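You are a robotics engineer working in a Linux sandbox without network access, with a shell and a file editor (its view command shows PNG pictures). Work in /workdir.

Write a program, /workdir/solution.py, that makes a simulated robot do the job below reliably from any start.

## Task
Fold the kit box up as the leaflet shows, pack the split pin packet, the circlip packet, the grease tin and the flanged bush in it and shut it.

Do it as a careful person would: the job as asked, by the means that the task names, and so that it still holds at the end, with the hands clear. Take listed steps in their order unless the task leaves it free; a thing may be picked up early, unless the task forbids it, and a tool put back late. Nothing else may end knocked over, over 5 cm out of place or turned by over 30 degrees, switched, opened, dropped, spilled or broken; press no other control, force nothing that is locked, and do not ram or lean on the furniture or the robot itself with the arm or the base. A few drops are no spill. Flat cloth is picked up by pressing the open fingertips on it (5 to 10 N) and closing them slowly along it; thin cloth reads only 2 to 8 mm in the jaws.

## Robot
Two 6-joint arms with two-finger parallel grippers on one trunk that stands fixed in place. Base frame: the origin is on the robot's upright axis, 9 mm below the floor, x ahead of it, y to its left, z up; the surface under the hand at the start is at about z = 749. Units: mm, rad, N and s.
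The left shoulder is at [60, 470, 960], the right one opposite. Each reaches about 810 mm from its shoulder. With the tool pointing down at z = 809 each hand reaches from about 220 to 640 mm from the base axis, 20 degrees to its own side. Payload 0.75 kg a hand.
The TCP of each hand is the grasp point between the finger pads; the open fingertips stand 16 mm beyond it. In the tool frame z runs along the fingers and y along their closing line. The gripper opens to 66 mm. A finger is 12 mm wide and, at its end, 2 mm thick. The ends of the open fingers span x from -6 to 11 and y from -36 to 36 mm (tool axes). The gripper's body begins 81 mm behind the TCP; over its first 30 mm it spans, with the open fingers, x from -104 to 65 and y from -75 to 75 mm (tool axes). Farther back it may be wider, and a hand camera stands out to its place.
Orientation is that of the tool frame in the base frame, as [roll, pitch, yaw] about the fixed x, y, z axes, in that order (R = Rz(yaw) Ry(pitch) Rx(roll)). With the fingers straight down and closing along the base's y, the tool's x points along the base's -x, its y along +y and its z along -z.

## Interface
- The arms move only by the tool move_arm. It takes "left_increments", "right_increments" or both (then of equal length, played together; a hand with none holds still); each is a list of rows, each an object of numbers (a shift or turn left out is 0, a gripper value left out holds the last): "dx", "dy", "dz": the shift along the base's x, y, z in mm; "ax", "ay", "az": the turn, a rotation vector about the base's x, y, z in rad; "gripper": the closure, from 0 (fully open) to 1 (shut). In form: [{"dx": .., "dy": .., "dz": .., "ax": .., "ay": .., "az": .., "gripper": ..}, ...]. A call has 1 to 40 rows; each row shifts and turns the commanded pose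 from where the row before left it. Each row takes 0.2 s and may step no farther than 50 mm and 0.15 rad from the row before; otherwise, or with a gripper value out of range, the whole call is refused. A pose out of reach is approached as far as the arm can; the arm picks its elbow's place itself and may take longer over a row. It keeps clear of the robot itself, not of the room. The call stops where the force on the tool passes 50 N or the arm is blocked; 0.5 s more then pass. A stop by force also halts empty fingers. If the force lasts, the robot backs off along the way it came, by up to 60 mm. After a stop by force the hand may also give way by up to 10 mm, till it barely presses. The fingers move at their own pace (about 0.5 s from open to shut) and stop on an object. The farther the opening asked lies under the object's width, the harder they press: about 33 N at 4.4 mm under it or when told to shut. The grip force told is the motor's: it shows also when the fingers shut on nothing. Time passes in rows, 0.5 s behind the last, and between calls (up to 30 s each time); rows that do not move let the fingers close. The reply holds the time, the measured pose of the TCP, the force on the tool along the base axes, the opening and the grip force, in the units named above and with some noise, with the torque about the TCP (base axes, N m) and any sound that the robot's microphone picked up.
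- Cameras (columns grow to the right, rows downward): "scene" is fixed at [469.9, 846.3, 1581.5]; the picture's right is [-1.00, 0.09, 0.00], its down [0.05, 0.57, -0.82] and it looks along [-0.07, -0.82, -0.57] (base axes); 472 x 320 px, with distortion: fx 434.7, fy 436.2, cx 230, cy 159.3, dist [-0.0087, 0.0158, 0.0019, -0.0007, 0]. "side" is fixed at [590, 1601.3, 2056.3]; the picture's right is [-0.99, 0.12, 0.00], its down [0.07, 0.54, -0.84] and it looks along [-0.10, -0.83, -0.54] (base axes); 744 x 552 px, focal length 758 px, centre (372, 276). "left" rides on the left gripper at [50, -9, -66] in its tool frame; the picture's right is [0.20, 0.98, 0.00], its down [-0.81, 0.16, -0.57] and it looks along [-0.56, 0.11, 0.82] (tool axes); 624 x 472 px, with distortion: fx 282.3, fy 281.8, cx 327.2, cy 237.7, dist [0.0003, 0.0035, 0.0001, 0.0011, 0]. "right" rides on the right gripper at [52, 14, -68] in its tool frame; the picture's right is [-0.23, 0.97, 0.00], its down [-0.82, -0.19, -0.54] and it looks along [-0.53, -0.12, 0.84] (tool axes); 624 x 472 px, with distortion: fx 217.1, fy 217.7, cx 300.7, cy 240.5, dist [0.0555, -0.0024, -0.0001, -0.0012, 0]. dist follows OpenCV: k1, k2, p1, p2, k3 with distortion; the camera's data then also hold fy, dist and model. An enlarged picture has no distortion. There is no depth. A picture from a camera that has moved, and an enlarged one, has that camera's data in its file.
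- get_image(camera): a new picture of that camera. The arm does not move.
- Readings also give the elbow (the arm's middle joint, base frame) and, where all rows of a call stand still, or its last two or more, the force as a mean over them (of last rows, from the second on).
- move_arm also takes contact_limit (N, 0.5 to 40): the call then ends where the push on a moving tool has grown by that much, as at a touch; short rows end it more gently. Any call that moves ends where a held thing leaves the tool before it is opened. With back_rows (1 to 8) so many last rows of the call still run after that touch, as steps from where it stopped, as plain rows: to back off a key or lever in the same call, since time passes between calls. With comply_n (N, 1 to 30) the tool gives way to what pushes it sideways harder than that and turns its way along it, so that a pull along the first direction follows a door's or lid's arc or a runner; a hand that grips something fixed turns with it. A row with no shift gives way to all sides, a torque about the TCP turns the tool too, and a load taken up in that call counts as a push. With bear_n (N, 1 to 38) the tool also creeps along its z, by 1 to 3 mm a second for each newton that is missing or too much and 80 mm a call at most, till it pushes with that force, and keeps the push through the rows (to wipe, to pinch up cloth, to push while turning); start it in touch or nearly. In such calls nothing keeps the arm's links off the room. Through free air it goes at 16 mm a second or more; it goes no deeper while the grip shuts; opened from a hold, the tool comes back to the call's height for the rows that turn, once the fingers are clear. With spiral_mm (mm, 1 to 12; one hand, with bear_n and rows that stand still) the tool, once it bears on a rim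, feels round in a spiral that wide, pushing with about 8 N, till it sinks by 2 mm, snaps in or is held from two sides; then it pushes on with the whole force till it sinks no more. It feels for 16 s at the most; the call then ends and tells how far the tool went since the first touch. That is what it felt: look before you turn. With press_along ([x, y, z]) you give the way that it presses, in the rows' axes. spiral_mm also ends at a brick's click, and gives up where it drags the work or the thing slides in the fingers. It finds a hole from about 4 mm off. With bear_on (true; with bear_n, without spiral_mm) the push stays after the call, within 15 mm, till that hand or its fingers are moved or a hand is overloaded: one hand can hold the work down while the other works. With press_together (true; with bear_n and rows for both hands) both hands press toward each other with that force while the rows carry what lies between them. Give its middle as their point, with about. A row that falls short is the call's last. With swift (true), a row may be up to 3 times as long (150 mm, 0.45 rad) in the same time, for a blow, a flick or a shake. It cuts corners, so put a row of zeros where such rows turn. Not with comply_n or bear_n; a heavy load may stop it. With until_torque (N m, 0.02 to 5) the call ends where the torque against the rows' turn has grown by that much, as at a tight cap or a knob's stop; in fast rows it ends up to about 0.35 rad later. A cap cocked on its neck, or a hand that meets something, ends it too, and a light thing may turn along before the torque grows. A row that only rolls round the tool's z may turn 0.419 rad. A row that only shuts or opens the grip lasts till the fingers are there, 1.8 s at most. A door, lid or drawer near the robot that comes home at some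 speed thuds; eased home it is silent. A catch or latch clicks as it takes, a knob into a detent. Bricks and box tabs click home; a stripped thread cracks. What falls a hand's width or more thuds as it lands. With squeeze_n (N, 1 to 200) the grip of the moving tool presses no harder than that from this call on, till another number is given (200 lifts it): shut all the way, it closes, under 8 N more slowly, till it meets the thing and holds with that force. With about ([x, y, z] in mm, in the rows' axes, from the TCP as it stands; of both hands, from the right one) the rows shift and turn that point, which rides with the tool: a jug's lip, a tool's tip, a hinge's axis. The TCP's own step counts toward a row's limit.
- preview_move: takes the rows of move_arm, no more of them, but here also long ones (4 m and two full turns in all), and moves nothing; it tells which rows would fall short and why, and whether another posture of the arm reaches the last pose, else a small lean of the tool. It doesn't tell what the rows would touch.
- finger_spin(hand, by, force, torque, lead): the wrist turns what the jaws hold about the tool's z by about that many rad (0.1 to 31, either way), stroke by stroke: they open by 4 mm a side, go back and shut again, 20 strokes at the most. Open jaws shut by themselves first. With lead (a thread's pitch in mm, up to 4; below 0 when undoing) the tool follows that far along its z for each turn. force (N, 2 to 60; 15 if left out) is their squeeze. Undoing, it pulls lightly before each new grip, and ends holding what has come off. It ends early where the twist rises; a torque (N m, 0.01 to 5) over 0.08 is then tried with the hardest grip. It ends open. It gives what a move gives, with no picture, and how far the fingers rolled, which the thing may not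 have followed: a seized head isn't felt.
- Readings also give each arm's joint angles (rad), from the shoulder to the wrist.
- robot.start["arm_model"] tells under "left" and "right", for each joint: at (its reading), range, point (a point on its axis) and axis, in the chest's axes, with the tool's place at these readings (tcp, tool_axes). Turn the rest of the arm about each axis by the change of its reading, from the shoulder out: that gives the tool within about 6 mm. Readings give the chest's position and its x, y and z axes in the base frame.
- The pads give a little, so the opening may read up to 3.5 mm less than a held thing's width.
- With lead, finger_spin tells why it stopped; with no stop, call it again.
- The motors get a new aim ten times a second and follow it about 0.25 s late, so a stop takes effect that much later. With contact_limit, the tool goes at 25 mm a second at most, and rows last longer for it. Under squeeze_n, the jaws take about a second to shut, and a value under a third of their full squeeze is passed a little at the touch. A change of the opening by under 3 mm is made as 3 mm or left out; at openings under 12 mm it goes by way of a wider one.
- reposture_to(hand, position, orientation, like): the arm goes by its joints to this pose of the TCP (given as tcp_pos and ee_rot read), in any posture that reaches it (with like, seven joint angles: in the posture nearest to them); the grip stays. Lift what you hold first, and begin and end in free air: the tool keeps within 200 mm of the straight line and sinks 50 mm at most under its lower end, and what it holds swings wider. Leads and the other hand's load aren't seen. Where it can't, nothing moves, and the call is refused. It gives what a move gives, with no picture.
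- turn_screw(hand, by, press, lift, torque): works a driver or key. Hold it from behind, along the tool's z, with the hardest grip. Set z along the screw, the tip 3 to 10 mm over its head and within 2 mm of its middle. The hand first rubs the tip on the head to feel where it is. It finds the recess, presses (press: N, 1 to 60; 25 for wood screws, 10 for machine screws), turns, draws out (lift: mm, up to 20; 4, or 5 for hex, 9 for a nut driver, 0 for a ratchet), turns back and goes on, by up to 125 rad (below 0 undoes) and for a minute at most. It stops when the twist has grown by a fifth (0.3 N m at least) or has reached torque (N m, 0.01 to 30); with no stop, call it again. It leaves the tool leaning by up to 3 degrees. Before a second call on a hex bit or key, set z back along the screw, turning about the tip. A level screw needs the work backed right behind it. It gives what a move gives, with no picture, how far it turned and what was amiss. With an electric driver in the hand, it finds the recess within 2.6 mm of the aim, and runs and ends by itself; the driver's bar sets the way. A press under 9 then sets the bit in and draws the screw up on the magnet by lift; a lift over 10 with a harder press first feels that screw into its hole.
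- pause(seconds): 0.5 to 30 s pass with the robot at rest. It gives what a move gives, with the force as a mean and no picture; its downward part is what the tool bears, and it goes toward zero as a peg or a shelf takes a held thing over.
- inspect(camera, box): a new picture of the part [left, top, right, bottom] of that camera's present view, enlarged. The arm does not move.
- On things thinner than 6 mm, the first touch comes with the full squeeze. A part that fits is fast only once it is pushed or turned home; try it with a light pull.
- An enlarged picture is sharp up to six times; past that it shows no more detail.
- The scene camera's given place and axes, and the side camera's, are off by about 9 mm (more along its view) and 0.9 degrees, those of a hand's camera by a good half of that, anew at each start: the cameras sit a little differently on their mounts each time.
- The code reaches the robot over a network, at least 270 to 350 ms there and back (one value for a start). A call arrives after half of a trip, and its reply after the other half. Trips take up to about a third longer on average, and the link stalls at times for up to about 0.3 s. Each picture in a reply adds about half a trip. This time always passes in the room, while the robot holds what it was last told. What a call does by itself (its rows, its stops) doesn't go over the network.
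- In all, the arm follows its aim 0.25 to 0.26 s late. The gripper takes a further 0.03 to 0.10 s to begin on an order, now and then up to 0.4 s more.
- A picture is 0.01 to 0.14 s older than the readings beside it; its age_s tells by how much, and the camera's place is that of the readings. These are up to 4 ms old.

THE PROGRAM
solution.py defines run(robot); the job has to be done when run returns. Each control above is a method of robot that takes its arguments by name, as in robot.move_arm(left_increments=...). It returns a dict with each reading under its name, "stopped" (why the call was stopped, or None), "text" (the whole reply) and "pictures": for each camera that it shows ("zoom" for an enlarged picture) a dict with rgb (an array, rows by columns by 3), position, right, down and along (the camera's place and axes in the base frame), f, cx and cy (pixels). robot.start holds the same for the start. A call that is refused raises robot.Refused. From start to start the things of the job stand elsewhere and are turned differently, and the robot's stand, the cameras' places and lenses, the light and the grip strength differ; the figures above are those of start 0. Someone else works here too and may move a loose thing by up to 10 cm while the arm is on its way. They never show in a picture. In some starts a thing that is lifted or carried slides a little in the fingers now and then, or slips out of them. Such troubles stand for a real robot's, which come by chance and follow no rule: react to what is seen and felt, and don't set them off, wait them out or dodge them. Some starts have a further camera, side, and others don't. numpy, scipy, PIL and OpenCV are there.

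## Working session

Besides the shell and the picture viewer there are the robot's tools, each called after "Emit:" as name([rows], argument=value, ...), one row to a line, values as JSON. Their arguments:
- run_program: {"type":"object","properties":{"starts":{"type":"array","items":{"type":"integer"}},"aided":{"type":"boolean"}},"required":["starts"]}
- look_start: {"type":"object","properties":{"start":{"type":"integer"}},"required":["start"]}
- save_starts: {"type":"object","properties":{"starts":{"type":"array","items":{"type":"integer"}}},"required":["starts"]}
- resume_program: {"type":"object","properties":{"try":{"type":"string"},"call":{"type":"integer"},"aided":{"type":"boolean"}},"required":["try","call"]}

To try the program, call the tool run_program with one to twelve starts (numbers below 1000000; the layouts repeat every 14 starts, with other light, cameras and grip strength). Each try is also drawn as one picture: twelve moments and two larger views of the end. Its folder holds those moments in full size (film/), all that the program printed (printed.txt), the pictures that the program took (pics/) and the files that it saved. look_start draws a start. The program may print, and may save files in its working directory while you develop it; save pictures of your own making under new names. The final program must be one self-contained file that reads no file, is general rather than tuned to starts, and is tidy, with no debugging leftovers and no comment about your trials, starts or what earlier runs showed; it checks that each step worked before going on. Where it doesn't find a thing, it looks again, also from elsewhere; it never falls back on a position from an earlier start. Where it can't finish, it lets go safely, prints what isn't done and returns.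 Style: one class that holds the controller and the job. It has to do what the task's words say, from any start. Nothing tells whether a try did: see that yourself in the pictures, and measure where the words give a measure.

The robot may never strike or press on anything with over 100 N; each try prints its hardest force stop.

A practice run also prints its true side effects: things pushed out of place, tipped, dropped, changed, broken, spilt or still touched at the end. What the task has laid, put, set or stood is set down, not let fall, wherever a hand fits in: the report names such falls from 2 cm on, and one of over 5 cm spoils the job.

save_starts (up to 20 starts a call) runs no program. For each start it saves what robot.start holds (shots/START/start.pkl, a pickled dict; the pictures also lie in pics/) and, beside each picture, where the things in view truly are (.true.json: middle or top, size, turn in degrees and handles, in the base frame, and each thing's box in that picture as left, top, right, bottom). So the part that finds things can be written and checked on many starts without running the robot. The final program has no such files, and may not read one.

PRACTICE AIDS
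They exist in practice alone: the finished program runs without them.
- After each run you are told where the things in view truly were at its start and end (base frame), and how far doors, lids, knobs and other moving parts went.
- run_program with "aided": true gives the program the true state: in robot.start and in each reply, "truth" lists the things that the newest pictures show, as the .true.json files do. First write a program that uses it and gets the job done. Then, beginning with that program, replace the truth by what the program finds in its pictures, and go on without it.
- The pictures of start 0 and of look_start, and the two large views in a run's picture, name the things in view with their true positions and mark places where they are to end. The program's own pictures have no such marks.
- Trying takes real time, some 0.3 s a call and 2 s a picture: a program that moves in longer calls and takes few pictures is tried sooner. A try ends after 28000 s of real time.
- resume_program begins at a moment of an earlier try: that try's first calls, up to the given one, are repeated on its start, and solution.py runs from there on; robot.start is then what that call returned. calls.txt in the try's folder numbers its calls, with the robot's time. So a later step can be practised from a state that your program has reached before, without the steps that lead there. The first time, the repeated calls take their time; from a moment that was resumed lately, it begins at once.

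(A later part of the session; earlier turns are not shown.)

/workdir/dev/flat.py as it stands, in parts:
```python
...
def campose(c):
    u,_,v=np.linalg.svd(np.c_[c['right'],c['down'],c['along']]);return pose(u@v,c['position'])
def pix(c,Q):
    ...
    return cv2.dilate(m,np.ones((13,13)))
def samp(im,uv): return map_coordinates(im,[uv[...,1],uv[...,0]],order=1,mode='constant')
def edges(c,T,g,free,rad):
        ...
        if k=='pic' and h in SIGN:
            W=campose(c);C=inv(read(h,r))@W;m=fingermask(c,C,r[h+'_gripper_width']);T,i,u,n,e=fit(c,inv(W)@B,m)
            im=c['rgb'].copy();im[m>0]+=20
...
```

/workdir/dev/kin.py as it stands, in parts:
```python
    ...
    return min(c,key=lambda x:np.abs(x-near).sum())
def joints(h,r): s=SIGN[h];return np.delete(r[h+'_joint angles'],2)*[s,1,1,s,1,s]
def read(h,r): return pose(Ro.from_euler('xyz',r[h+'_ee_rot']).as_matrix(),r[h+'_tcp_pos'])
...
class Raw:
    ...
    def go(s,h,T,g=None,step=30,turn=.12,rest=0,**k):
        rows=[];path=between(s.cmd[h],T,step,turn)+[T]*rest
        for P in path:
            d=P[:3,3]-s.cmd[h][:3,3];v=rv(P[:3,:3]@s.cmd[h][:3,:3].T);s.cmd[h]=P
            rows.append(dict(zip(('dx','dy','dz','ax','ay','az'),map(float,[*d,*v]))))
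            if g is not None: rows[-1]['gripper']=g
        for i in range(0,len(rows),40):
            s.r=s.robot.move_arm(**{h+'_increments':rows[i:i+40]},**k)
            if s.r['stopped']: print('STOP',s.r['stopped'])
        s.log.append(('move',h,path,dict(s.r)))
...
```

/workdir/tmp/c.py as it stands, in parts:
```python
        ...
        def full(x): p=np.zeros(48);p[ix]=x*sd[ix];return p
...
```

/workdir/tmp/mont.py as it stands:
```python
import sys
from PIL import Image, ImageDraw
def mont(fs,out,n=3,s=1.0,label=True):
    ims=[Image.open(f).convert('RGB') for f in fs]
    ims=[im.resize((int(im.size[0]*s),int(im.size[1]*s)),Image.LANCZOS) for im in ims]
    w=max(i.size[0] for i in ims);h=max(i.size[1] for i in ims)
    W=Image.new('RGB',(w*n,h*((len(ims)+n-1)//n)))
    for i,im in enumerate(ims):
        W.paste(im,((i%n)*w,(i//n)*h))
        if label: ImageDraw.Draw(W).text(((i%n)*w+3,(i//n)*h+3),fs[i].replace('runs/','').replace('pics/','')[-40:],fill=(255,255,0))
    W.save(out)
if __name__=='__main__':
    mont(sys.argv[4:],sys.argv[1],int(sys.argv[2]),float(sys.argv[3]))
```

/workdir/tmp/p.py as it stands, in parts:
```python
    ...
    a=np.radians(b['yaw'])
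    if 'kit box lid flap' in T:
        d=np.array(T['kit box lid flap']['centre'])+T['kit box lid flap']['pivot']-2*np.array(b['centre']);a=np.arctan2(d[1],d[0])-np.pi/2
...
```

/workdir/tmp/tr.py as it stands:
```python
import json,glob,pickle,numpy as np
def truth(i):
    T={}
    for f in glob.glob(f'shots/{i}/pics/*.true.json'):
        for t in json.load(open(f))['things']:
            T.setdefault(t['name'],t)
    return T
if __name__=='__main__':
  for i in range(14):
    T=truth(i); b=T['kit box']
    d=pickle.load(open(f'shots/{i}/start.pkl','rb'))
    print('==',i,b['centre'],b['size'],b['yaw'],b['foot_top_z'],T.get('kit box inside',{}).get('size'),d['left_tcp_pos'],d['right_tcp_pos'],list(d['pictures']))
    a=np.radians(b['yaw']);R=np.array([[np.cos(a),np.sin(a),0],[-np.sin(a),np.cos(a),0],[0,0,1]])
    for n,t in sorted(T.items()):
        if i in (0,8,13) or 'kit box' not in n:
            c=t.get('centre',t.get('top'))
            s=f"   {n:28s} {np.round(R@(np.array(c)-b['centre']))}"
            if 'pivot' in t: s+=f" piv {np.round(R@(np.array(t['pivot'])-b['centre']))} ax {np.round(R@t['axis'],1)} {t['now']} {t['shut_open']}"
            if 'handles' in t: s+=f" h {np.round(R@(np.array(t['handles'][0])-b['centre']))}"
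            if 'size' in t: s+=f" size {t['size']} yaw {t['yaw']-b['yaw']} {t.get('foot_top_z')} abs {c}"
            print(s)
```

```bash
cd /workdir
cat > dev/core.py <<'E'
import itertools

import cv2
import numpy as np
from scipy.ndimage import map_coordinates
from scipy.optimize import least_squares
from scipy.spatial.transform import Rotation

inv, norm, rad, deg = np.linalg.inv, np.linalg.norm, np.radians, np.degrees
EX, EY, EZ = np.eye(3)


def rx(a):
    c, s = np.cos(a), np.sin(a)
    return np.array([[1, 0, 0], [0, c, -s], [0, s, c]])


def ry(a):
    c, s = np.cos(a), np.sin(a)
    return np.array([[c, 0, s], [0, 1, 0], [-s, 0, c]])


def rz(a):
    c, s = np.cos(a), np.sin(a)
    return np.array([[c, -s, 0], [s, c, 0], [0, 0, 1]])


def turn(vector):
    return cv2.Rodrigues(np.array(vector, float))[0]


def turn_of(matrix):
    return Rotation.from_matrix(matrix).as_rotvec()


def pose(rotation=None, place=(0, 0, 0)):
    frame = np.eye(4)
    frame[:3, 3] = place
    if rotation is not None:
        frame[:3, :3] = rotation
    return frame


def put(frame, points):
    return np.asarray(points, float) @ frame[:3, :3].T + frame[:3, 3]


def unit(vector):
    vector = np.asarray(vector, float)
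    return vector / np.maximum(norm(vector, axis=-1, keepdims=True), 1e-9)


def blend(first, second, share):
    swing = turn(share * turn_of(second[:3, :3] @ first[:3, :3].T))
    return pose(swing @ first[:3, :3], first[:3, 3] + share * (second[:3, 3] - first[:3, 3]))


def sample(image, pixels):
    return map_coordinates(image, [pixels[..., 1], pixels[..., 0]], order=1, mode='constant')


# The arms. Joint angles are mirrored for the left arm so that both share one model.
HANDS = {'left': -1, 'right': 1}
OTHER = {'left': 'right', 'right': 'left'}
UPPER_ARM, FOREARM, HAND = np.array([59.55, 0, 300]), 300.0, 199.8
LOW = np.array([-3.05, -1.81, 0.25, -3.05, -1.83, -3.05])
HIGH = np.array([3.05, 1.22, 3.10, 3.05, 2.19, 3.05])
GIVE = np.array([5, 3.6, 3.6, 12, 10, 20]) * 1e-3      # rad per N m
TIP = pose(place=(4.2, 0, 16))                         # the fingertips in the tool frame
OPEN = 66.0

# The blank, in its own frame: x to the right, y toward the lid, z up from the bench.
# Each panel: its parent, a point on its crease, the crease's axis and its outline.
CARD = 3.0


def both_halves(half):
    return half + [(-x, y) for x, y in reversed(half)]


PANELS = {
    'floor': (None, None, None, both_halves([(101.5, -71.5), (101.5, 71.5)])),
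    'front': ('floor', (0, -71.5), -EX, both_halves([(103, -120.7), (103, -77.5), (101.5, -71.5)])),
    'top': ('front', (0, -120.7), -EX, both_halves([(99, -127.7), (99, -120.7)])),
    'inner': ('top', (0, -127.7), -EX, both_halves(
        [(39, -174.8), (41, -177.7), (71, -177.7), (73, -174.8), (96.4, -174.8), (99, -127.7)])),
    'back': ('floor', (0, 71.5), EX, both_halves([(101.3, 71.5), (101.3, 120.7)])),
    'lid': ('back', (0, 120.7), EX, both_halves([(97, 120.7), (97, 254.2)])),
    'flap': ('lid', (0, 254.2), EX, both_halves([(92.4, 254.2), (80.3, 294.3)])),
}
for _s in (1, -1):
    for _name, _parent, _point, _axis, _outline in (
            ('side', 'floor', (101.5, 0), -_s * EY,
             [(101.5, -68.2), (150.7, -68.2), (150.7, 68.2), (101.5, 68.2)]),
            ('front ear', ('side', _s), (126.7, -68.2), -EX,
             [(104.5, -128.4), (138.8, -128.4), (148.7, -108.3), (148.7, -68.2), (104.5, -68.2)]),
            ('back ear', ('side', _s), (126.7, 68.2), EX,
             [(104.5, 68.2), (148.7, 68.2), (148.7, 104.3), (138.8, 124.5), (104.5, 124.5)]),
            ('wing', 'lid', (97, 187), -_s * EY,
             [(97, 126.8), (104.2, 128), (113.4, 133.7), (122.6, 144.1), (130.6, 157.1),
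              (137.8, 171.3), (137.8, 231.2), (97, 247.3)])):
        PANELS[_name, _s] = (_parent, (_s * _point[0], _point[1]), _axis,
                             [(_s * x, y) for x, y in _outline][::_s])
CREASES = [name for name in PANELS if name != 'floor']


class Core:
    """Controller."""

    def __init__(self, robot):
        self.robot = robot
        self.now = robot.start
        chest = np.array(robot.start['chest position'])
        self.shoulder = {h: chest + robot.start['arm_model'][h]['point'][1] for h in HANDS}
        self.zero = {h: np.zeros(6) for h in HANDS}          # true joint angles less the readings
        self.mount = {}                                      # each hand camera in its tool frame
        self.aim = {h: self.reading(h) for h in HANDS}       # the commanded pose, as summed up here
        self.drift = {h: np.zeros(6) for h in HANDS}         # the way each joint last moved
        self.push = {h: np.zeros(3) for h in HANDS}
        self.width = {h: self.now[h + '_gripper_width'] for h in HANDS}
        self.goal = {h: self.joints(h) for h in HANDS}
        self.lag, self.lag_spread = {}, {}
        for hand in HANDS:
            self.lag[hand] = np.r_[0, 0, 8, 0, 0, 0, 2.5, 2, 6, 1.5, 3, 4, 2, 4, 2, 1.4, np.zeros(6)]
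            spread = np.r_[3, 3, 4, 15, 15, 8, .5, .5, 5, 1, 2, 2, 1, 2, 1, .4, np.ones(6)]
            self.lag_spread[hand] = np.diag(spread ** 2)
            self.mount[hand] = inv(self.reading(hand)) @ self.lens_pose(robot.start['pictures'][hand])
        self.fixed = {name: self.lens_pose(shot) for name, shot in robot.start['pictures'].items()
                      if name not in HANDS}
        self.lens = {name: {k: v for k, v in shot.items() if k != 'rgb'}
                     for name, shot in robot.start['pictures'].items()}
        self.box = None
        self.fold = dict.fromkeys(CREASES, 0.0)

    # ------------------------------------------------------------------ kinematics

    def chain(self, hand, q):
        """The joints' axes, a point on each axis, and the tool frame."""
        waist = rz(q[0])
        elbow = self.shoulder[hand] + waist @ ry(q[1]) @ UPPER_ARM
        fore = waist @ ry(q[1] + q[2]) @ rz(q[3])
        wrist = elbow + FOREARM * fore[:, 2]
        tool = fore @ ry(q[4]) @ rz(q[5])
        axes = np.array([EZ, waist[:, 1], waist[:, 1], fore[:, 2], fore[:, 1], tool[:, 2]])
        points = np.array([self.shoulder[hand]] * 2 + [elbow] + [wrist] * 3)
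        return axes, points, pose(tool, wrist + HAND * tool[:, 2])

    def solve(self, hand, tool, near):
        """The joint angles nearest to `near` for a tool frame; out of reach, the stretched arm."""
        wrist = tool[:3, 3] - HAND * tool[:3, 2] - self.shoulder[hand]
        upper, crank = norm(UPPER_ARM), np.arctan2(UPPER_ARM[0], UPPER_ARM[2])
        bend = np.arccos(np.clip((wrist @ wrist - upper ** 2 - FOREARM ** 2) / (2 * upper * FOREARM), -1, 1))
        lean = (np.arctan2(np.hypot(*wrist[:2]), wrist[2])
                - np.arctan2(FOREARM * np.sin(bend), upper + FOREARM * np.cos(bend)))
        waist = np.arctan2(wrist[1], wrist[0])
        m = (rz(waist) @ ry(lean + bend)).T @ tool[:3, :3]
        q = np.array([waist, lean - crank, bend + crank, np.arctan2(m[1, 2], m[0, 2]),
                      np.arccos(np.clip(m[2, 2], -1, 1)), np.arctan2(m[2, 1], -m[2, 0])])
        if near is None:
            return q
        flipped = q + [0, 0, 0, np.pi, -2 * q[4], np.pi]
        options = [near + (x - near + np.pi) % (2 * np.pi) - np.pi for x in (q, flipped)]
        return min(options, key=lambda x: np.abs(x - near).sum())

    def reading(self, hand):
        return pose(Rotation.from_euler('xyz', self.now[hand + '_ee_rot']).as_matrix(),
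                    self.now[hand + '_tcp_pos'])

    def joints(self, hand):
        s = HANDS[hand]
        told = np.delete(self.now[hand + '_joint angles'], 2) * [s, 1, 1, s, 1, s]
        tool = self.reading(hand)
        axes, points, model = self.chain(hand, told)
        miss = np.r_[(tool[:3, 3] - model[:3, 3]) / .1, turn_of(tool[:3, :3] @ model[:3, :3].T) / 1e-3]
        slope = np.r_[np.cross(axes, model[:3, 3] - points).T / .1, axes.T / 1e-3]
        return told + np.linalg.solve(slope.T @ slope + np.eye(6) / 7e-4 ** 2, slope.T @ miss)

    def tip_at(self, hand, q):
        return self.chain(hand, q + self.zero[hand])[2] @ TIP

    def joints_for(self, hand, tip, near):
        zero = self.zero[hand]
        return self.solve(hand, tip @ inv(TIP), None if near is None else near + zero) - zero

    def tip(self, hand):
        """Where the fingertips truly are."""
        return self.tip_at(hand, self.joints(hand))

    def wanted(self, hand):
        """Where the fingertips were last sent."""
        return self.tip_at(hand, self.goal[hand])

    # ------------------------------------------------------------------ motion

    def lag_terms(self, hand, q, drift):
        """Maps the lag model (aim offset, sag, friction, local rest) to each joint's lag in rad."""
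        axes, points, tool = self.chain(hand, q)
        weights = ((1, .79, .27 * points[1] + .73 * points[2]), (2, .73, .37 * points[2] + .63 * points[3]),
                   (5, .96, put(tool, (-15, 0, -106))))
        load = np.zeros(6)
        for last, mass, place in weights:
            load[:last + 1] += (np.cross(place - points, -9.81e-3 * mass * EZ) * axes).sum(1)[:last + 1]
        slope = np.r_[np.cross(axes, tool[:3, 3] - points).T * 1e-3, axes.T * .2]
        offset = np.linalg.solve(slope.T @ slope + 1e-4 * np.eye(6), slope.T) * [1, 1, 1, .2, .2, .2]
        return 1e-3 * np.c_[offset, np.diag(load)[:, [1, 2, 4]], -np.diag(drift),
                            -np.eye(6)[1] * drift * np.abs(load), np.eye(6)]

    def learn_lag(self, hand, travel):
        """Kalman update of the lag model from an arm at rest in free air."""
        q = self.joints(hand)
        terms = self.lag_terms(hand, q, self.drift[hand])
        axes, points, tool = self.chain(hand, q)
        slope = np.r_[np.cross(axes, tool[:3, 3] - points).T / .6, axes.T / 4e-3]
        miss = slope @ (q - self.solve(hand, self.aim[hand], q) - terms @ self.lag[hand])
        terms = slope @ terms
        spread = self.lag_spread[hand]
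        spread[-6:, -6:] += np.diag([1, 2, 3, 2, 2, 2]) ** 2 * min(1, .1 + 3 * travel)
        gain = spread @ terms.T @ inv(terms @ spread @ terms.T + np.eye(6))
        self.lag[hand] = self.lag[hand] + gain @ miss
        self.lag_spread[hand] = spread - gain @ terms @ spread

    def row(self, hand, q, push, width):
        """The rows that bring the joints to q, with the fingertips pushing as asked."""
        self.drift[hand] = np.clip(self.drift[hand] + (q - self.goal[hand]) / 8e-4, -1, 1)
        self.goal[hand], self.push[hand], self.width[hand] = q, push, width
        axes, points, tool = self.chain(hand, q)
        torque = np.cross(axes, (tool @ TIP)[:3, 3] - points) @ push * 1e-3
        if push[2] < -1:
            self.drift[hand][1] = 1
        order = q - self.lag_terms(hand, q, self.drift[hand]) @ self.lag[hand] + GIVE * torque
        aim, last = self.chain(hand, order)[2], self.aim[hand]
        self.aim[hand] = aim
        step = np.r_[aim[:3, 3] - last[:3, 3], turn_of(aim[:3, :3] @ last[:3, :3].T)]
        row = dict(zip(('dx', 'dy', 'dz', 'ax', 'ay', 'az'), step.tolist()))
        return dict(row, gripper=float(np.clip(1 - width / OPEN, 0, 1)))

    def play(self, tracks, free=True):
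        """Plays one list of (joints, push, width) for each hand, a row for each entry."""
        before = dict(self.goal)
        length = max(map(len, tracks.values()))
        calls = -(-length // 40)
        for part in np.array_split(np.arange(length), calls):
            rows = {hand + '_increments': [self.row(hand, *track[min(k, len(track) - 1)]) for k in part]
                    for hand, track in tracks.items()}
            self.now = self.robot.move_arm(**rows)
            faults = [f'{key}: {text}' for key, text in self.now.items() if 'out of reach' in key]
            if self.now['stopped'] or faults:
                for hand in tracks:
                    self.resume(hand)
                raise RuntimeError(f"a move fell short ({self.now['stopped'] or faults[0]})")
        for hand in tracks:
            if free and not self.push[hand].any():
                self.learn_lag(hand, np.abs(self.goal[hand] - before[hand]).max())

    def resume(self, hand):
        """After a stop the commanded pose is unknown: take it up again from the readings."""
        self.goal[hand], self.aim[hand] = self.joints(hand), self.reading(hand)
        self.push[hand] = np.zeros(3)
        self.lag[hand][:6] = 0
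        self.lag_spread[hand][:6, :6] += np.diag([15, 15, 15, 40, 40, 40]) ** 2

    def track(self, hand, tips, speed, push=None, width=None):
        """Rows through the fingertip poses, eased in and out; push and width change on the way."""
        tips = [self.wanted(hand)] + list(tips)
        cost = [max(norm(b[:3, 3] - a[:3, 3]) / speed,
                    norm(turn_of(b[:3, :3] @ a[:3, :3].T)) / min(.5, speed / 60), 1e-3)
                for a, b in zip(tips, tips[1:])]
        marks = np.r_[0, np.cumsum(cost)]
        count = int(np.ceil(marks[-1] / .2)) + 2
        pace = np.minimum(1, np.minimum(np.arange(1, count + 1) / 2, np.arange(count, 0, -1) / 3))
        shares = np.cumsum(pace) / pace.sum()
        push = self.push[hand] if push is None else np.array(push, float)
        widths = np.atleast_1d(self.width[hand] if width is None else width)
        q, track = self.goal[hand], []
        for share in shares:
            at = min(np.interp(share * marks[-1], marks, np.arange(len(tips))), len(tips) - 1 - 1e-9)
            q = self.joints_for(hand, blend(tips[int(at)], tips[int(at) + 1], at % 1), q)
            if (q < LOW).any() or (q > HIGH).any():
                raise RuntimeError(f'the {hand} hand cannot reach {np.round(q, 2)}')
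            track.append((q, self.push[hand] + share * (push - self.push[hand]),
                          np.interp(at - 1, np.arange(len(widths)), widths)))
        return track

    def move(self, hand, *tips, speed=100, push=None, width=None, free=True):
        self.play({hand: self.track(hand, tips or [self.wanted(hand)], speed, push, width)}, free)

    def settle(self, hand, within=1.0):
        for _ in range(3):
            if norm(self.tip(hand)[:3, 3] - self.wanted(hand)[:3, 3]) < within:
                break
            goal, self.goal[hand] = self.goal[hand], self.joints(hand)
            self.play({hand: [(goal, self.push[hand], self.width[hand])]})

    def swing(self, hand, q, width=None):
        """Goes through free air by the joints."""
        start = self.goal[hand]
        tips = [self.tip_at(hand, start + share * (q - start)) for share in np.linspace(0, 1, 13)[1:]]
        self.move(hand, *tips, speed=170, width=width)

    # ------------------------------------------------------------------ cameras

    @staticmethod
    def lens_pose(shot):
        u, _, v = np.linalg.svd(np.c_[shot['right'], shot['down'], shot['along']])
        return pose(u @ v, shot['position'])

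    @staticmethod
    def pixels(shot, points):
        """Projects points given in the camera's frame."""
        depth = np.maximum(points[..., 2], 1e-3)
        x, y = points[..., 0] / depth, points[..., 1] / depth
        k = shot.get('dist', np.zeros(5))
        r = np.minimum(x * x + y * y, 3.5)
        gain = 1 + r * (k[0] + r * (k[1] + r * k[4]))
        a, b = np.clip(x, -2, 2), np.clip(y, -2, 2)
        u = x * gain + 2 * k[2] * a * b + k[3] * (r + 2 * a * a)
        v = y * gain + 2 * k[3] * a * b + k[2] * (r + 2 * b * b)
        return np.stack([shot['f'] * u + shot['cx'], shot.get('fy', shot['f']) * v + shot['cy']], -1)

    def hulls(self, hand, q, width):
        """The arm as convex lumps, each given by its corners."""
        _, points, tool = self.chain(hand, q + self.zero[hand])
        lumps = []
        for s in (1, -1):
            sections = ((16, (-2, 10), (0, 2)), (-32, (-18, 21), (3, 22)),
                        (-50, (-25, 29), (5, 26)), (-62, (-25, 27), (5, 26)), (-80, (-20, 15), (5, 26)))
            lumps.append(put(tool, [(x, s * (width / 2 + y), z) for z, xs, ys in sections for x in xs for y in ys]))
        for spans in (((-38, 32), (-75, 75), (-112, -81)), ((-106, -30), (-25, 25), (-135, -84)),
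                      ((-32, 32), (-38, 38), (-225, -110)), ((36, 68), (-32, 32), (-92, -56))):
            lumps.append(put(tool, list(itertools.product(*spans))))
        ball = 34 * np.r_[np.eye(3), -np.eye(3), unit(list(itertools.product((1, -1), repeat=3)))]
        return lumps + [np.r_[points[k] + ball, points[k + 1] + ball] for k in (1, 2)]

    def shoot(self, camera, about=None, radius=200):
        """A picture with its true camera pose and a mask of what the arms leave in sight."""
        if about is None:
            shot = dict(self.robot.get_image(camera=camera)['pictures'][camera])
        else:
            lens = self.lens[camera]
            centre = put(inv(self.fixed[camera]), about)
            middle, reach = self.pixels(lens, centre), lens['f'] * radius / centre[2] * np.array([1.25, .85])
            size = 2 * np.array([lens['cx'], lens['cy']])
            frame = np.r_[np.clip(middle - reach, 0, size - 40), np.clip(middle + reach, 30, size - 10)]
            shot = dict(self.robot.inspect(camera=camera, box=[int(v) for v in frame])['pictures']['zoom'])
        shot['name'] = camera
        if camera in HANDS:
            shot['q'] = self.joints(camera)
            shot['pose'] = self.chain(camera, shot['q'] + self.zero[camera])[2] @ self.mount[camera]
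        else:
            shot['pose'] = self.fixed[camera]
        image = shot['rgb'].astype('f4')
        shot['tan'] = cv2.GaussianBlur(image[..., 0] - image[..., 2], (0, 0), .8)
        shot['hue'] = cv2.GaussianBlur(shot['tan'] / (image.sum(2) + 60), (0, 0), 1.5)
        hidden = np.zeros(image.shape[:2], 'u1')
        for hand in HANDS:
            lumps = self.hulls(hand, self.joints(hand), self.now[hand + '_gripper_width'])
            for lump in lumps[:2] if hand == camera else lumps:
                lump = put(inv(shot['pose']), lump)
                if lump[:, 2].max() > 20:
                    lump[:, 2] = np.maximum(lump[:, 2], 3)
                    corners = np.clip(self.pixels(shot, lump), -2e4, 2e4).astype('i4')
                    cv2.fillConvexPoly(hidden, cv2.convexHull(corners), 1)
        hidden[[0, -1]] = hidden[:, [0, -1]] = 1
        shot['free'] = 1 - cv2.dilate(hidden, np.ones((9, 9))).astype('f4')
        return shot

    # ------------------------------------------------------------------ the card in pictures

    @staticmethod
    def frames(fold):
        """Takes each panel from the flat blank to its folded place."""
        frames = {'floor': np.eye(4)}
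        for name in CREASES:
            parent, point, axis, _ = PANELS[name]
            swing, point = turn(axis * rad(fold[name])), np.array([*point, CARD / 2])
            frames[name] = frames[parent] @ pose(swing, point - swing @ point)
        return frames

    @staticmethod
    def hits(frames, eye, points):
        """How far along each ray from the eye (1 at its point) the card is first met."""
        first = np.full(len(points), np.inf)
        for name, frame in frames.items():
            back = inv(frame)
            start = put(back, eye)
            rays = put(back, points) - start
            share = ((CARD if start[2] > 0 else 0) - start[2]) / np.where(np.abs(rays[:, 2]) < 1e-9, 1e-9, rays[:, 2])
            spots = start[:2] + share[:, None] * rays[:, :2]
            ring = cv2.convexHull(np.array(PANELS[name][3], 'f4'))[:, 0]
            sides, offsets = np.roll(ring, -1, 0) - ring, spots[:, None] - ring
            inside = (sides[:, 0] * offsets[..., 1] - sides[:, 1] * offsets[..., 0] > -.5 * norm(sides, axis=1)).all(1)
            first = np.where(inside & (share > 0), np.minimum(first, share), first)
        return first

    def rims(self, shot, box, fold, step=5):
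        """Points where a face of the card should be seen to end: panel, flat point, way out."""
        frames, eye = self.frames(fold), put(inv(box), shot['pose'][:3, 3])
        owner, flat, outward, cut = [], [], [], []
        for index, (name, panel) in enumerate(PANELS.items()):
            seen_from = put(inv(frames[name]), eye)
            creases = [p for key, p in PANELS.items() if p[0] == name or key == name != 'floor']
            ring = np.c_[panel[3], np.full(len(panel[3]), CARD if seen_from[2] > 0 else 0)]
            for a, b in zip(ring, np.roll(ring, -1, 0)):
                length, way, sight = norm(b - a), unit(b - a), unit(seen_from - (a + b) / 2)
                if length < 8 or abs(sight[2]) < .15:
                    continue
                out = np.cross(way, EZ)
                creased = any(abs(p[2] @ way) > .99 and abs((a[:2] - p[1]) @ out[:2]) < 1 for p in creases)
                for along in np.linspace(2.5, length - 2.5, int(length / step) + 1):
                    owner.append(index)
                    flat.append(a + along * way)
                    outward.append(out)
                    cut.append(not creased and CARD * (sight @ out) * shot['f'] > 1.5 * norm(seen_from - a))
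        owner, flat, outward, cut = map(np.array, (owner, flat, outward, cut))
        points = self.folded(frames, owner, flat)
        far = norm(points - eye, axis=1)
        clear = self.hits(frames, eye, self.folded(frames, owner, flat - 2 * outward)) > 1 - 2 / far
        clear &= self.hits(frames, eye, points) > 1 - 2 / far
        alone = np.all([np.isinf(self.hits(frames, eye, self.folded(frames, owner, flat + d * outward)))
                        for d in (3, 7)], 0)
        local = put(inv(shot['pose']) @ box, points)
        keep = clear & (cut | alone) & (local[:, 2] > .55 * norm(local[:, :2], axis=1))
        return owner[keep], flat[keep], outward[keep]

    @staticmethod
    def folded(frames, owner, flat):
        stack = np.array([frames[name] for name in PANELS])[owner]
        return np.einsum('nij,nj->ni', stack[:, :3, :3], flat) + stack[:, :3, 3]

    def match(self, shot, box, fold, reach):
        """Looks across each expected rim, `reach` pixels either way, for the end of the card's colour."""
        owner, flat, outward = self.rims(shot, box, fold)
        frames, view = self.frames(fold), inv(shot['pose']) @ box
        spot, ahead, beyond = (self.pixels(shot, put(view, self.folded(frames, owner, flat + d)))
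                               for d in (0, np.cross(outward, EZ), outward))
        across = unit((ahead - spot)[:, ::-1] * [1, -1])
        across *= np.sign((across * (beyond - spot)).sum(1))[:, None]
        steps = np.arange(-reach - 1, reach + 1.1, .5)
        line = spot[:, None] + across[:, None] * steps[:, None]
        tan = sample(shot['tan'], line)
        fall = (tan[:, :-2] - tan[:, 2:]) * (sample(shot['free'], line)[:, 1:-1] > .99)
        peak = (fall * (1 - .5 * (steps[1:-1] / (reach + 1)) ** 2))[:, 1:-1].argmax(1) + 1
        a, b, c = (fall[np.arange(len(spot)), peak + k] for k in (-1, 0, 1))
        shift = steps[peak + 1] + np.clip(.25 * (a - c) / np.minimum(a - 2 * b + c, -1e-6), -.5, .5)
        sought = sample(shot['free'], spot) > .99
        found = sought & (b > 3) & (b >= a) & (b >= c)
        return dict(owner=owner[found], flat=flat[found], across=across[found], sought=owner[sought],
                    spot=(spot + across * shift[:, None])[found])

    def misses(self, shot, found, view, frames):
        """How many pixels each matched rim lies from where a model puts it."""
        model = self.pixels(shot, put(view, self.folded(frames, found['owner'], found['flat'])))
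        return ((model - found['spot']) * found['across']).sum(1)

    def align(self, shot, slack):
        """The camera's pose from the flat blank, starting up to `slack` rad off."""
        _, flat, outward = self.rims(shot, self.box, self.fold, step=8)
        view, frames = inv(shot['pose']) @ self.box, self.frames(self.fold)
        grid = np.arange(-slack, slack + 1e-6, 4 / shot['f'])
        swings = Rotation.from_rotvec(list(itertools.product(grid, grid, np.linspace(-.6, .6, 5) * slack))).as_matrix()
        inner, outer = (self.pixels(shot, put(view, flat + d * outward) @ swings.transpose(0, 2, 1)) for d in (-4, 4))
        score = (np.clip(sample(shot['hue'], inner) - sample(shot['hue'], outer), -.06, .06)
                 * sample(shot['free'], inner) * sample(shot['free'], outer)).sum(1)
        shot['pose'] = shot['pose'] @ pose(swings[score.argmax()].T)
        for reach in (10, 5, 3, 2):
            found, start = self.match(shot, self.box, self.fold, reach), shot['pose']

            def moved(x):
                return start @ pose(turn(x[:3] / 200), x[3:])
            fit = least_squares(lambda x: np.r_[self.misses(shot, found, inv(moved(x)) @ self.box, frames), x * .03],
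                                np.zeros(6), loss='cauchy', f_scale=reach / 5)
            shot['pose'] = moved(fit.x)
        shot['weight'] = np.linalg.cholesky(inv(.4 * inv(fit.jac.T @ fit.jac + 1e-4 * np.eye(6)) + .1 * np.eye(6))).T
        good = (np.abs(fit.fun[:-6]) < .8).sum()
        return good > 50 and good > .6 * len(found['sought'])

    # ------------------------------------------------------------------ calibration

    def park(self, hand):
        """Lifts the hand and draws it back to its own side."""
        self.swing(hand, np.array([.3 * HANDS[hand] - .25 * (hand == 'left'), -.2, 1.85, 0, 1.45, 0]))

    def viewpoints(self, hand, count):
        """Postures that look at the blank and between them pin down the joints' zero errors."""
        random, middle = np.random.default_rng(0), put(self.box, (0, 40, 0))
        heading = np.arctan2(*(middle - self.shoulder[hand])[1::-1])
        options = []
        for _ in range(4000):
            lean = turn((random.uniform(-.7, .7), random.uniform(-.9, .35), 0))
            tool = rz(heading) @ lean @ rz(random.uniform(-1.7, 1.7)) @ ry(np.pi)
            sight = tool @ self.mount[hand][:3, :3] @ unit((0, -.35, 1))
            place = middle - sight * random.uniform(200, 340) - tool @ self.mount[hand][:3, 3]
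            q = self.solve(hand, pose(tool, place), None)
            wrist = place - HAND * tool[:, 2]
            if (q[2] > .55 and .45 < q[4] < 2 and abs(q[3]) < 1.3 and abs(q[5]) < 2 and sight[2] < -.6
                    and place[2] > middle[2] + 110 and min(place[0], wrist[0]) > 260
                    and put(inv(self.box), wrist)[1] < 200):
                axes, points, frame = self.chain(hand, q)
                eye = put(frame, self.mount[hand][:3, 3])
                axes, points = np.r_[axes, tool.T, [EZ]], np.r_[points, [eye] * 3, [middle]]
                slope = np.c_[np.r_[np.cross(axes, eye - points).T, 200 * axes.T] * .03,
                              np.r_[np.c_[tool, np.eye(3)], np.zeros((3, 6))] * 5]
                options.append((q, slope.T @ slope))
                if len(options) == 150:
                    break
        known, chosen = np.eye(16), []
        for _ in range(min(count, len(options))):
            q, gain = options.pop(int(np.argmax([np.linalg.slogdet(known + gain)[1] for _, gain in options])))
            known = known + gain
            chosen.append(q)
        return sorted(chosen, key=lambda q: q[5])

    def calibrate(self):
        """Finds the joints' zero errors, the cameras' seats and the blank's pose in one fit."""
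        told, rough, views = dict(self.mount), self.box, []
        spread = np.r_[np.tile([.03, .015, .02, .05, .05, .05, .008, .008, .008, 4, 4, 4], 2), .1, 30, 30, 20]

        def unpack(x):
            x = x * spread
            for k, hand in enumerate(HANDS):
                own = x[12 * k:12 * k + 12]
                self.zero[hand], self.mount[hand] = own[:6], told[hand] @ pose(turn(own[6:9]), own[9:])
            self.box = rough @ pose(rz(x[24]), x[25:])

        def errors(x):
            unpack(x)
            parts = [x]
            for hand, q, seen, weight in views:
                gap = inv(self.box @ seen) @ self.chain(hand, q + self.zero[hand])[2] @ self.mount[hand]
                parts.append(weight @ np.r_[200 * turn_of(gap[:3, :3]), gap[:3, 3]])
            return np.concatenate(parts)

        x = np.zeros(len(spread))
        for hand in ('right', 'left'):
            for q in self.viewpoints(hand, 9):
                self.swing(hand, q, width=OPEN)
                self.now = self.robot.pause(seconds=.5)
                shot = self.shoot(hand)
                if self.align(shot, .14 if sum(view[0] == hand for view in views) < 4 else .05):
                    views.append((hand, shot['q'], inv(self.box) @ shot['pose'], shot['weight']))
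                    x = least_squares(errors, x, loss='soft_l1', f_scale=2, max_nfev=15).x
                    unpack(x)
            self.park(hand)
        rest = errors(x)[len(x):].reshape(-1, 6)
        print('calibration', len(views), np.round(norm(rest, axis=1), 1))
        for camera in self.fixed:
            shot = self.shoot(camera, put(self.box, (0, 50, 0)), 240)
            if self.align(shot, .04):
                self.fixed[camera] = shot['pose']
            else:
                print('no fit', camera)
E
cat > dev/dbg.py <<'E'
"""Development helpers: state snapshots for resume_program, truth printing."""
import pickle,numpy as np,cv2,os,glob
from core import *
np.set_printoptions(suppress=True,linewidth=200,precision=1)
NAMES={'front wall':'front','wall top':'top','inner wall':'inner','back wall':'back','lid':'lid','lid flap':'flap'}
for w,s in HANDS.items():
    NAMES.update({w+' side':('side',s),w+' front ear':('front ear',s),w+' back ear':('back ear',s),w+' lid wing':('wing',s)})
def short(k): return k if isinstance(k,str) else 'LR'[k[1]>0]+''.join(w[0] for w in k[0].split())
class Spy:
    def __init__(s,robot): s.r=robot;s.start=robot.start;s.Refused=robot.Refused;s.n=0;s.last=robot.start;s.trace=[]
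    def __getattr__(s,name):
        def f(**k):
            s.n+=1;s.last=getattr(s.r,name)(**k)
            s.trace.append((s.n,name,{a:b for a,b in s.last.items() if a!='pictures'}))
            for a in s.last:
                if any(w in a for w in('sound','hear','micro')): print('  SOUND',s.n,s.last[a])
            return s.last
        return f
class Dbg:
    def truth(s): return {t['name']:t for t in s.robot.last.get('truth',[])}
    def true_fold(s): return {NAMES[n[8:]]:t['now'] for n,t in s.truth().items() if n[8:] in NAMES}
    def true_box(s):
        b=s.truth().get('kit box');return None if b is None else pose(rz(rad(b['yaw'])),np.array(b['centre'])-[0,0,1.5])
    def tell(s,tag,*hands):
        o=f'[{s.robot.n}] {tag}:';b=s.truth().get('kit box')
        if b: d=inv(s.box)@s.true_box();o+=' box%s y%.0f t%s'%(d[:3,3].round().astype(int),deg(np.arctan2(d[1,0],d[0,0])),b['tilt'])
        o+=' '+' '.join(f'{short(k)}={v:.0f}' for k,v in sorted(s.true_fold().items(),key=lambda x:short(x[0])) if abs(v)>1)
        for h in hands: o+=f" | {h[0]} {put(inv(s.box),s.tip(h)[:3,3])} e{s.box[:3,:3].T@(s.tip(h)-s.wanted(h))[:3,3]} F{(s.box[:3,:3].T@s.now[h+'_force']).round().astype(int)} w{s.now[h+'_gripper_width']:.0f}"
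        print(' '.join(o.split()),flush=True)
    def mark(s,name):
        pickle.dump(({k:v for k,v in s.__dict__.items() if k!='robot'},s.robot.n),open(f'state_{name}.pkl','wb'));print('MARK',name,s.robot.n,flush=True)
    @classmethod
    def restore(cls,robot,run,name):
        s=cls.__new__(cls);d,n=pickle.load(open(f'/workdir/runs/{run}/state_{name}.pkl','rb'));s.__dict__.update(d);s.robot=Spy(robot);s.robot.n=n;return s
    def snap(s,tag,cam='scene',at=(0,0,30),r=130):
        sh=s.shoot(cam) if cam in HANDS else s.shoot(cam,put(s.box,at),r);cv2.imwrite(f'v{s.robot.n:03d}_{tag}.png',sh['rgb'][...,::-1]);return sh
E
cat > solution.py <<'E'
import sys;sys.path[:0]=['/workdir/dev']
from dbg import *
class X(Dbg,Core): pass
def run(robot):
    s=X(Spy(robot));s.box=s.true_box()@pose(rz(.02),(8,-8,5))
    s.park('left');s.park('right');s.tell('park','left','right')
    s.calibrate();s.tell('cal','left','right');print({h:s.zero[h]*1e3 for h in HANDS},s.lag);s.mark('cal')
E
```

```text
(no output)
```

Emit:
run_program(starts=[2], aided=true)

```text
start 2: the program ran to its end; ended at 107 s after 60 calls; force stops 0; side effects: none; picture: runs/007_start2/film.png
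truly, at the start (base frame, mm): kit box middle [290.0, -85.0, 749.0], turned -145.0 degrees; split pin packet middle [535.0, 150.0, 761.0], turned 52.0 degrees; kit box inside top [291.0, -86.0, 751.0], turned -145.0 degrees; circlip packet middle [494.0, 91.0, 761.0], turned -48.0 degrees; grease tin middle [477.0, 223.0, 760.0], turned 92.0 degrees; flanged bush middle [405.0, 114.0, 760.0], turned 146.0 degrees; kit box back wall middle [345.0, -164.0, 749.0], turned to -0.0 degrees (shut 90.0, open 0.0); kit box left side middle [393.0, -12.0, 749.0], turned to 0.0 degrees (shut 90.0, open 0.0); kit box left back ear middle [448.0, -91.0, 749.0], turned to 0.0 degrees (shut 90.0, open 0.0); kit box front wall middle [234.0, -6.0, 749.0], turned to -0.0 degrees (shut 90.0, open 0.0); kit box left front ear middle [337.0, 67.0, 749.0], turned to -0.0 degrees (shut 90.0, open 0.0); kit box wall top middle [218.0, 17.0, 749.0], turned to -0.0 degrees (shut 90.0, open 0.0); kit box lid middle [397.0, -238.0, 749.0], turned to -0.0 degrees (shut 90.0, open 0.0); kit box right side middle [186.0, -157.0, 749.0], turned to 0.0 degrees (shut 90.0, open 0.0); kit box right back ear middle [242.0, -236.0, 749.0], turned to 0.0 degrees (shut 90.0, open 0.0); kit box left lid wing middle [494.0, -174.0, 749.0], turned to 0.0 degrees (shut 90.0, open 0.0)
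truly, at the end (base frame, mm): kit box middle [290.0, -85.0, 749.0], turned -145.0 degrees; split pin packet middle [535.0, 150.0, 761.0], turned 52.0 degrees; kit box inside top [291.0, -86.0, 751.0], turned -145.0 degrees; circlip packet middle [494.0, 91.0, 761.0], turned -48.0 degrees; grease tin middle [477.0, 223.0, 760.0], turned 92.0 degrees; flanged bush middle [405.0, 114.0, 760.0], turned 146.0 degrees; kit box right lid wing middle [305.0, -307.0, 749.0], turned to 0.0 degrees (shut 90.0, open 0.0); kit box lid flap middle [447.0, -309.0, 749.0], turned to 0.0 degrees (shut 90.0, open 0.0); kit box lid middle [397.0, -238.0, 749.0], turned to -0.0 degrees (shut 90.0, open 0.0); kit box right back ear middle [242.0, -236.0, 749.0], turned to 0.0 degrees (shut 90.0, open 0.0); kit box leaflet middle [565.0, -568.0, 880.0], turned -135.0 degrees; kit box back wall middle [345.0, -164.0, 749.0], turned to -0.0 degrees (shut 90.0, open 0.0); service kit tray middle [470.0, 145.0, 754.0], turned -133.0 degrees; kit box left front ear middle [337.0, 67.0, 749.0], turned to -0.0 degrees (shut 90.0, open 0.0); kit box left lid wing middle [494.0, -174.0, 749.0], turned to 0.0 degrees (shut 90.0, open 0.0); kit box right side middle [186.0, -157.0, 749.0], turned to 0.0 degrees (shut 90.0, open 0.0)
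truly, parts that move: kit box back wall turns from 90 (shut) to 0 (open) degrees: -0 at the start, -0 to -0 on the way, -0 at the end; kit box left side turns from 90 (shut) to 0 (open) degrees: 0 at the start, 0 to 0 on the way, 0 at the end; kit box left back ear turns from 90 (shut) to 0 (open) degrees: 0 at the start, 0 to 0 on the way, 0 at the end; kit box front wall turns from 90 (shut) to 0 (open) degrees: -0 at the start, -0 to -0 on the way, -0 at the end; kit box left front ear turns from 90 (shut) to 0 (open) degrees: -0 at the start, -0 to -0 on the way, -0 at the end; kit box wall top turns from 90 (shut) to 0 (open) degrees: -0 at the start, -0 to -0 on the way, -0 at the end; kit box lid turns from 90 (shut) to 0 (open) degrees: -0 at the start, -0 to -0 on the way, -0 at the end; kit box right side turns from 90 (shut) to 0 (open) degrees: 0 at the start, 0 to 0 on the way, 0 at the end
[2] park: box[-8 8 -5] y-1 t0 | l [-266.2 -292.8 273.4] e[-1.8 3.1 -0.3] F[0 1 1] w66 | r [114.8 281.8 275.9] e[-4.1 0.1 2.2] F[-3 2 1] w66
calibration 16 [1.  1.2 1.  0.7 1.5 0.7 0.7 0.4 1.3 0.8 1.1 1.8 1.7 0.8 0.9 1.3]
[60] cal: box[ 5 -3 1] y-0 t0 | l [-253.7 -303.9 278. ] e[-1.1 1.3 0.1] F[-1 2 0] w66 | r [121.2 274.5 280.5] e[ 1. -0.9 -0. ] F[-3 2 1] w66
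{'left': array([ -7.9,   3.4,   5.1,  27.4, -40.9,  -2.7]), 'right': array([  3.4,   5.9,  -7. ,  -5.3, -23.3, -58.7])} {'left': array([  2. ,  -0.5,   6.2,  -4.7,  -6.5,   4.6,   2.5,   2. ,   7. ,   0.8,   2.7,   6.9,   3.4,   2.9,   2.5,   1.4,   3.1,  -2.2,  -4. , -10.7,   6.1,  10. ]), 'right': array([  1.8,   1.1,  10.6,  10. ,  -1.9,   0.1,   2.7,   2.1,  -0.4,   1.3,   2.5,   7.1,   2.5,   1.2,   2.7,   1.3,   5.4,  -7.7,  10.2,  -2.4, -10. ,   5.4])}
MARK cal 60
```

```bash
cd /workdir && cat >> dev/dbg.py <<'E'
    def at(s,p,z=(0,0,-1),y=(1,0,0)):
        z=unit(z);x=unit(np.cross(y,z));return s.box@pose(np.c_[x,np.cross(z,x),z],p)
    def to(s,h,T,width=None):
        q=s.joints_for(h,T,None);print('  q',h,np.round(q,2).tolist());s.swing(h,q,width)
def lean(a,d=(1,0,0)): return -np.cos(rad(a))*EZ-np.sin(rad(a))*unit(d)
E
cat > solution.py <<'E'
import sys;sys.path[:0]=['/workdir/dev']
from dbg import *
class X(Dbg,Core): pass
def run(robot):
    s=X.restore(robot,'007_start2','cal');R,L='right','left'
    print(s.truth().get('kit box leaflet'))
    Y=(-1,0,0)
    s.to(R,s.at((0,40,70),y=Y),66);s.move(R,s.at((0,40,10),y=Y),speed=50);s.settle(R);s.tell('above',R)
    s.move(R,s.at((0,40,3),y=Y),speed=15,push=(0,0,-7));s.tell('press',R)
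    s.box=s.box@pose(rz(rad(15)),(0,90,0))
    s.move(R,s.at((0,40,3),y=Y),speed=30);s.tell('slid',R)
    s.move(R,s.at((0,40,90),y=Y),push=(0,0,0))
    s.move(R,s.at((130,0,90),y=Y));s.snap('a',R)
    zl=lean(30,(-1,-.5,0));yl=(.5,-1,0)
    s.to(L,s.at((-10,0,90),zl,yl),66);s.move(L,s.at((-10,0,10),zl,yl),speed=50);s.settle(L);s.tell('above',L)
    s.move(L,s.at((-10,0,3),zl,yl),speed=15,push=(0,0,-10));s.tell('press',L)
    def tip(a,r,t=30): return s.at((101.5+r*np.cos(rad(a)),0,1.5+r*np.sin(rad(a))),lean(t),Y)
    s.move(R,tip(40,75),width=0);s.move(R,tip(7,56),speed=40);s.settle(R);s.snap('b','scene');s.tell('by',R);s.mark('held')
    s.move(R,tip(-1,56),speed=10,push=(0,0,-2));s.tell('down',R)
    s.move(R,tip(-1,50),speed=10);s.tell('in',R)
    s.move(R,tip(-1,48),speed=10);s.tell('in',R)
    for a in (10,20,40):
        s.move(R,tip(a,47),speed=15,push=(0,0,0),free=False);s.tell(a,R)
    s.snap('c','scene',(100,0,20),80)
    s.move(R,tip(40,60),speed=15);s.tell('off',R)
    s.mark('b')
E
```

```text
(no output)
```

Emit:
resume_program(try="007_start2", call=60, aided=true)

```text
start 2: the program crashed; ended at 126 s after 7 calls; force stops 0; side effects: none; picture: runs/008_start2/film.png
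truly, at the start (base frame, mm): kit box middle [290.0, -85.0, 749.0], turned -145.0 degrees; split pin packet middle [535.0, 150.0, 761.0], turned 52.0 degrees; kit box inside top [291.0, -86.0, 751.0], turned -145.0 degrees; circlip packet middle [494.0, 91.0, 761.0], turned -48.0 degrees; grease tin middle [477.0, 223.0, 760.0], turned 92.0 degrees; flanged bush middle [405.0, 114.0, 760.0], turned 146.0 degrees; kit box back wall middle [345.0, -164.0, 749.0], turned to -0.0 degrees (shut 90.0, open 0.0); kit box left side middle [393.0, -12.0, 749.0], turned to 0.0 degrees (shut 90.0, open 0.0); kit box left back ear middle [448.0, -91.0, 749.0], turned to 0.0 degrees (shut 90.0, open 0.0); kit box front wall middle [234.0, -6.0, 749.0], turned to -0.0 degrees (shut 90.0, open 0.0); kit box left front ear middle [337.0, 67.0, 749.0], turned to -0.0 degrees (shut 90.0, open 0.0); kit box wall top middle [218.0, 17.0, 749.0], turned to -0.0 degrees (shut 90.0, open 0.0); kit box lid middle [397.0, -238.0, 749.0], turned to -0.0 degrees (shut 90.0, open 0.0); kit box right side middle [186.0, -157.0, 749.0], turned to 0.0 degrees (shut 90.0, open 0.0); kit box right back ear middle [242.0, -236.0, 749.0], turned to 0.0 degrees (shut 90.0, open 0.0); kit box left lid wing middle [494.0, -174.0, 749.0], turned to 0.0 degrees (shut 90.0, open 0.0)
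truly, at the end (base frame, mm): kit box middle [339.0, -146.0, 749.0], turned -136.0 degrees; split pin packet middle [535.0, 150.0, 761.0], turned 52.0 degrees; kit box inside top [340.0, -148.0, 751.0], turned -136.0 degrees; circlip packet middle [494.0, 91.0, 761.0], turned -48.0 degrees; grease tin middle [477.0, 223.0, 760.0], turned 92.0 degrees; flanged bush middle [405.0, 114.0, 760.0], turned 146.0 degrees; kit box right side middle [248.0, -234.0, 749.0], turned to 0.0 degrees (shut 90.0, open 0.0); kit box right back ear middle [314.0, -303.0, 749.0], turned to 0.0 degrees (shut 90.0, open 0.0); kit box right front ear middle [180.0, -163.0, 749.0], turned to 0.0 degrees (shut 90.0, open 0.0); kit box back wall middle [405.0, -216.0, 749.0], turned to -0.0 degrees (shut 90.0, open 0.0); kit box right lid wing middle [387.0, -364.0, 749.0], turned to 0.0 degrees (shut 90.0, open 0.0); kit box front wall middle [272.0, -77.0, 749.0], turned to 0.0 degrees (shut 90.0, open 0.0); kit box wall top middle [253.0, -57.0, 749.0], turned to -0.0 degrees (shut 90.0, open 0.0); kit box lid middle [468.0, -281.0, 749.0], turned to -0.0 degrees (shut 90.0, open 0.0); kit box inner wall middle [234.0, -37.0, 749.0], turned to -0.0 degrees (shut 90.0, open 0.0); kit box left side middle [430.0, -59.0, 749.0], turned to 0.0 degrees (shut 90.0, open 0.0)
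truly, parts that move: kit box back wall turns from 90 (shut) to 0 (open) degrees: -0 at the start, -0 to -0 on the way, -0 at the end; kit box left side turns from 90 (shut) to 0 (open) degrees: 0 at the start, 0 to 0 on the way, 0 at the end; kit box left back ear turns from 90 (shut) to 0 (open) degrees: 0 at the start, 0 to 0 on the way, 0 at the end; kit box front wall turns from 90 (shut) to 0 (open) degrees: -0 at the start, -0 to 0.1 on the way, 0 at the end; kit box left front ear turns from 90 (shut) to 0 (open) degrees: -0 at the start, -0 to -0 on the way, -0 at the end; kit box wall top turns from 90 (shut) to 0 (open) degrees: -0 at the start, -0 to -0 on the way, -0 at the end; kit box lid turns from 90 (shut) to 0 (open) degrees: -0 at the start, -0 to -0 on the way, -0 at the end; kit box right side turns from 90 (shut) to 0 (open) degrees: 0 at the start, 0 to 0 on the way, 0 at the end
{'name': 'kit box leaflet', 'centre': [565.0, -568.0, 880.0], 'size': [420.0, 193.0, 265.0], 'yaw': -135.0, 'tilt': 0, 'foot_top_z': [748.0, 1013.0]}
  q right [0.93, 0.46, 1.71, 0.01, 1.0, 1.94]
[62] above: box[ 5 -3 1] y-0 t0 | r [ 0.3 39.4 10.1] e[ 0.3 -0.6 0.1] F[-1 0 2] w66
[63] press: box[ 5 -3 1] y-0 t0 | r [ 1.6 40. 4.4] e[1.6 0. 1.4] F[ 4 1 19] w66
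[64] slid: box[ -7 -22 1] y-7 t0 | r [-4.9 21.3 4.6] e[ -4.9 -18.7 1.6] F[-1 -6 16] w66
  q left [-1.0, 1.27, 0.19, -0.4, 1.35, -2.32]
Traceback (most recent call last):
  File "solution.py", line 15, in run
    s.to(L,s.at((-10,0,90),zl,yl),66);s.move(L,s.at((-10,0,10),zl,yl),speed=50);s.settle(L);s.tell('above',L)
    ~~~~^^^^^^^^^^^^^^^^^^^^^^^^^^^^^
  File "/workdir/dev/dbg.py", line 40, in to
    q=s.joints_for(h,T,None);print('  q',h,np.round(q,2).tolist());s.swing(h,q,width)
                                                                   ~~~~~~~^^^^^^^^^^^
  File "/workdir/dev/core.py", line 298, in swing
    self.move(hand, *tips, speed=170, width=width)
    ~~~~~~~~~^^^^^^^^^^^^^^^^^^^^^^^^^^^^^^^^^^^^^
  File "/workdir/dev/core.py", line 285, in move
    self.play({hand: self.track(hand, tips or [self.wanted(hand)], speed, push, width)}, free)
                     ~~~~~~~~~~^^^^^^^^^^^^^^^^^^^^^^^^^^^^^^^^^^^^^^^^^^^^^^^^^^^^^^^
  File "/workdir/dev/core.py", line 279, in track
    raise RuntimeError(f'the {hand} hand cannot reach {np.round(q, 2)}')
RuntimeError: the left hand cannot reach [-1.   1.2  0.3 -0.4  1.3 -2.3]
```

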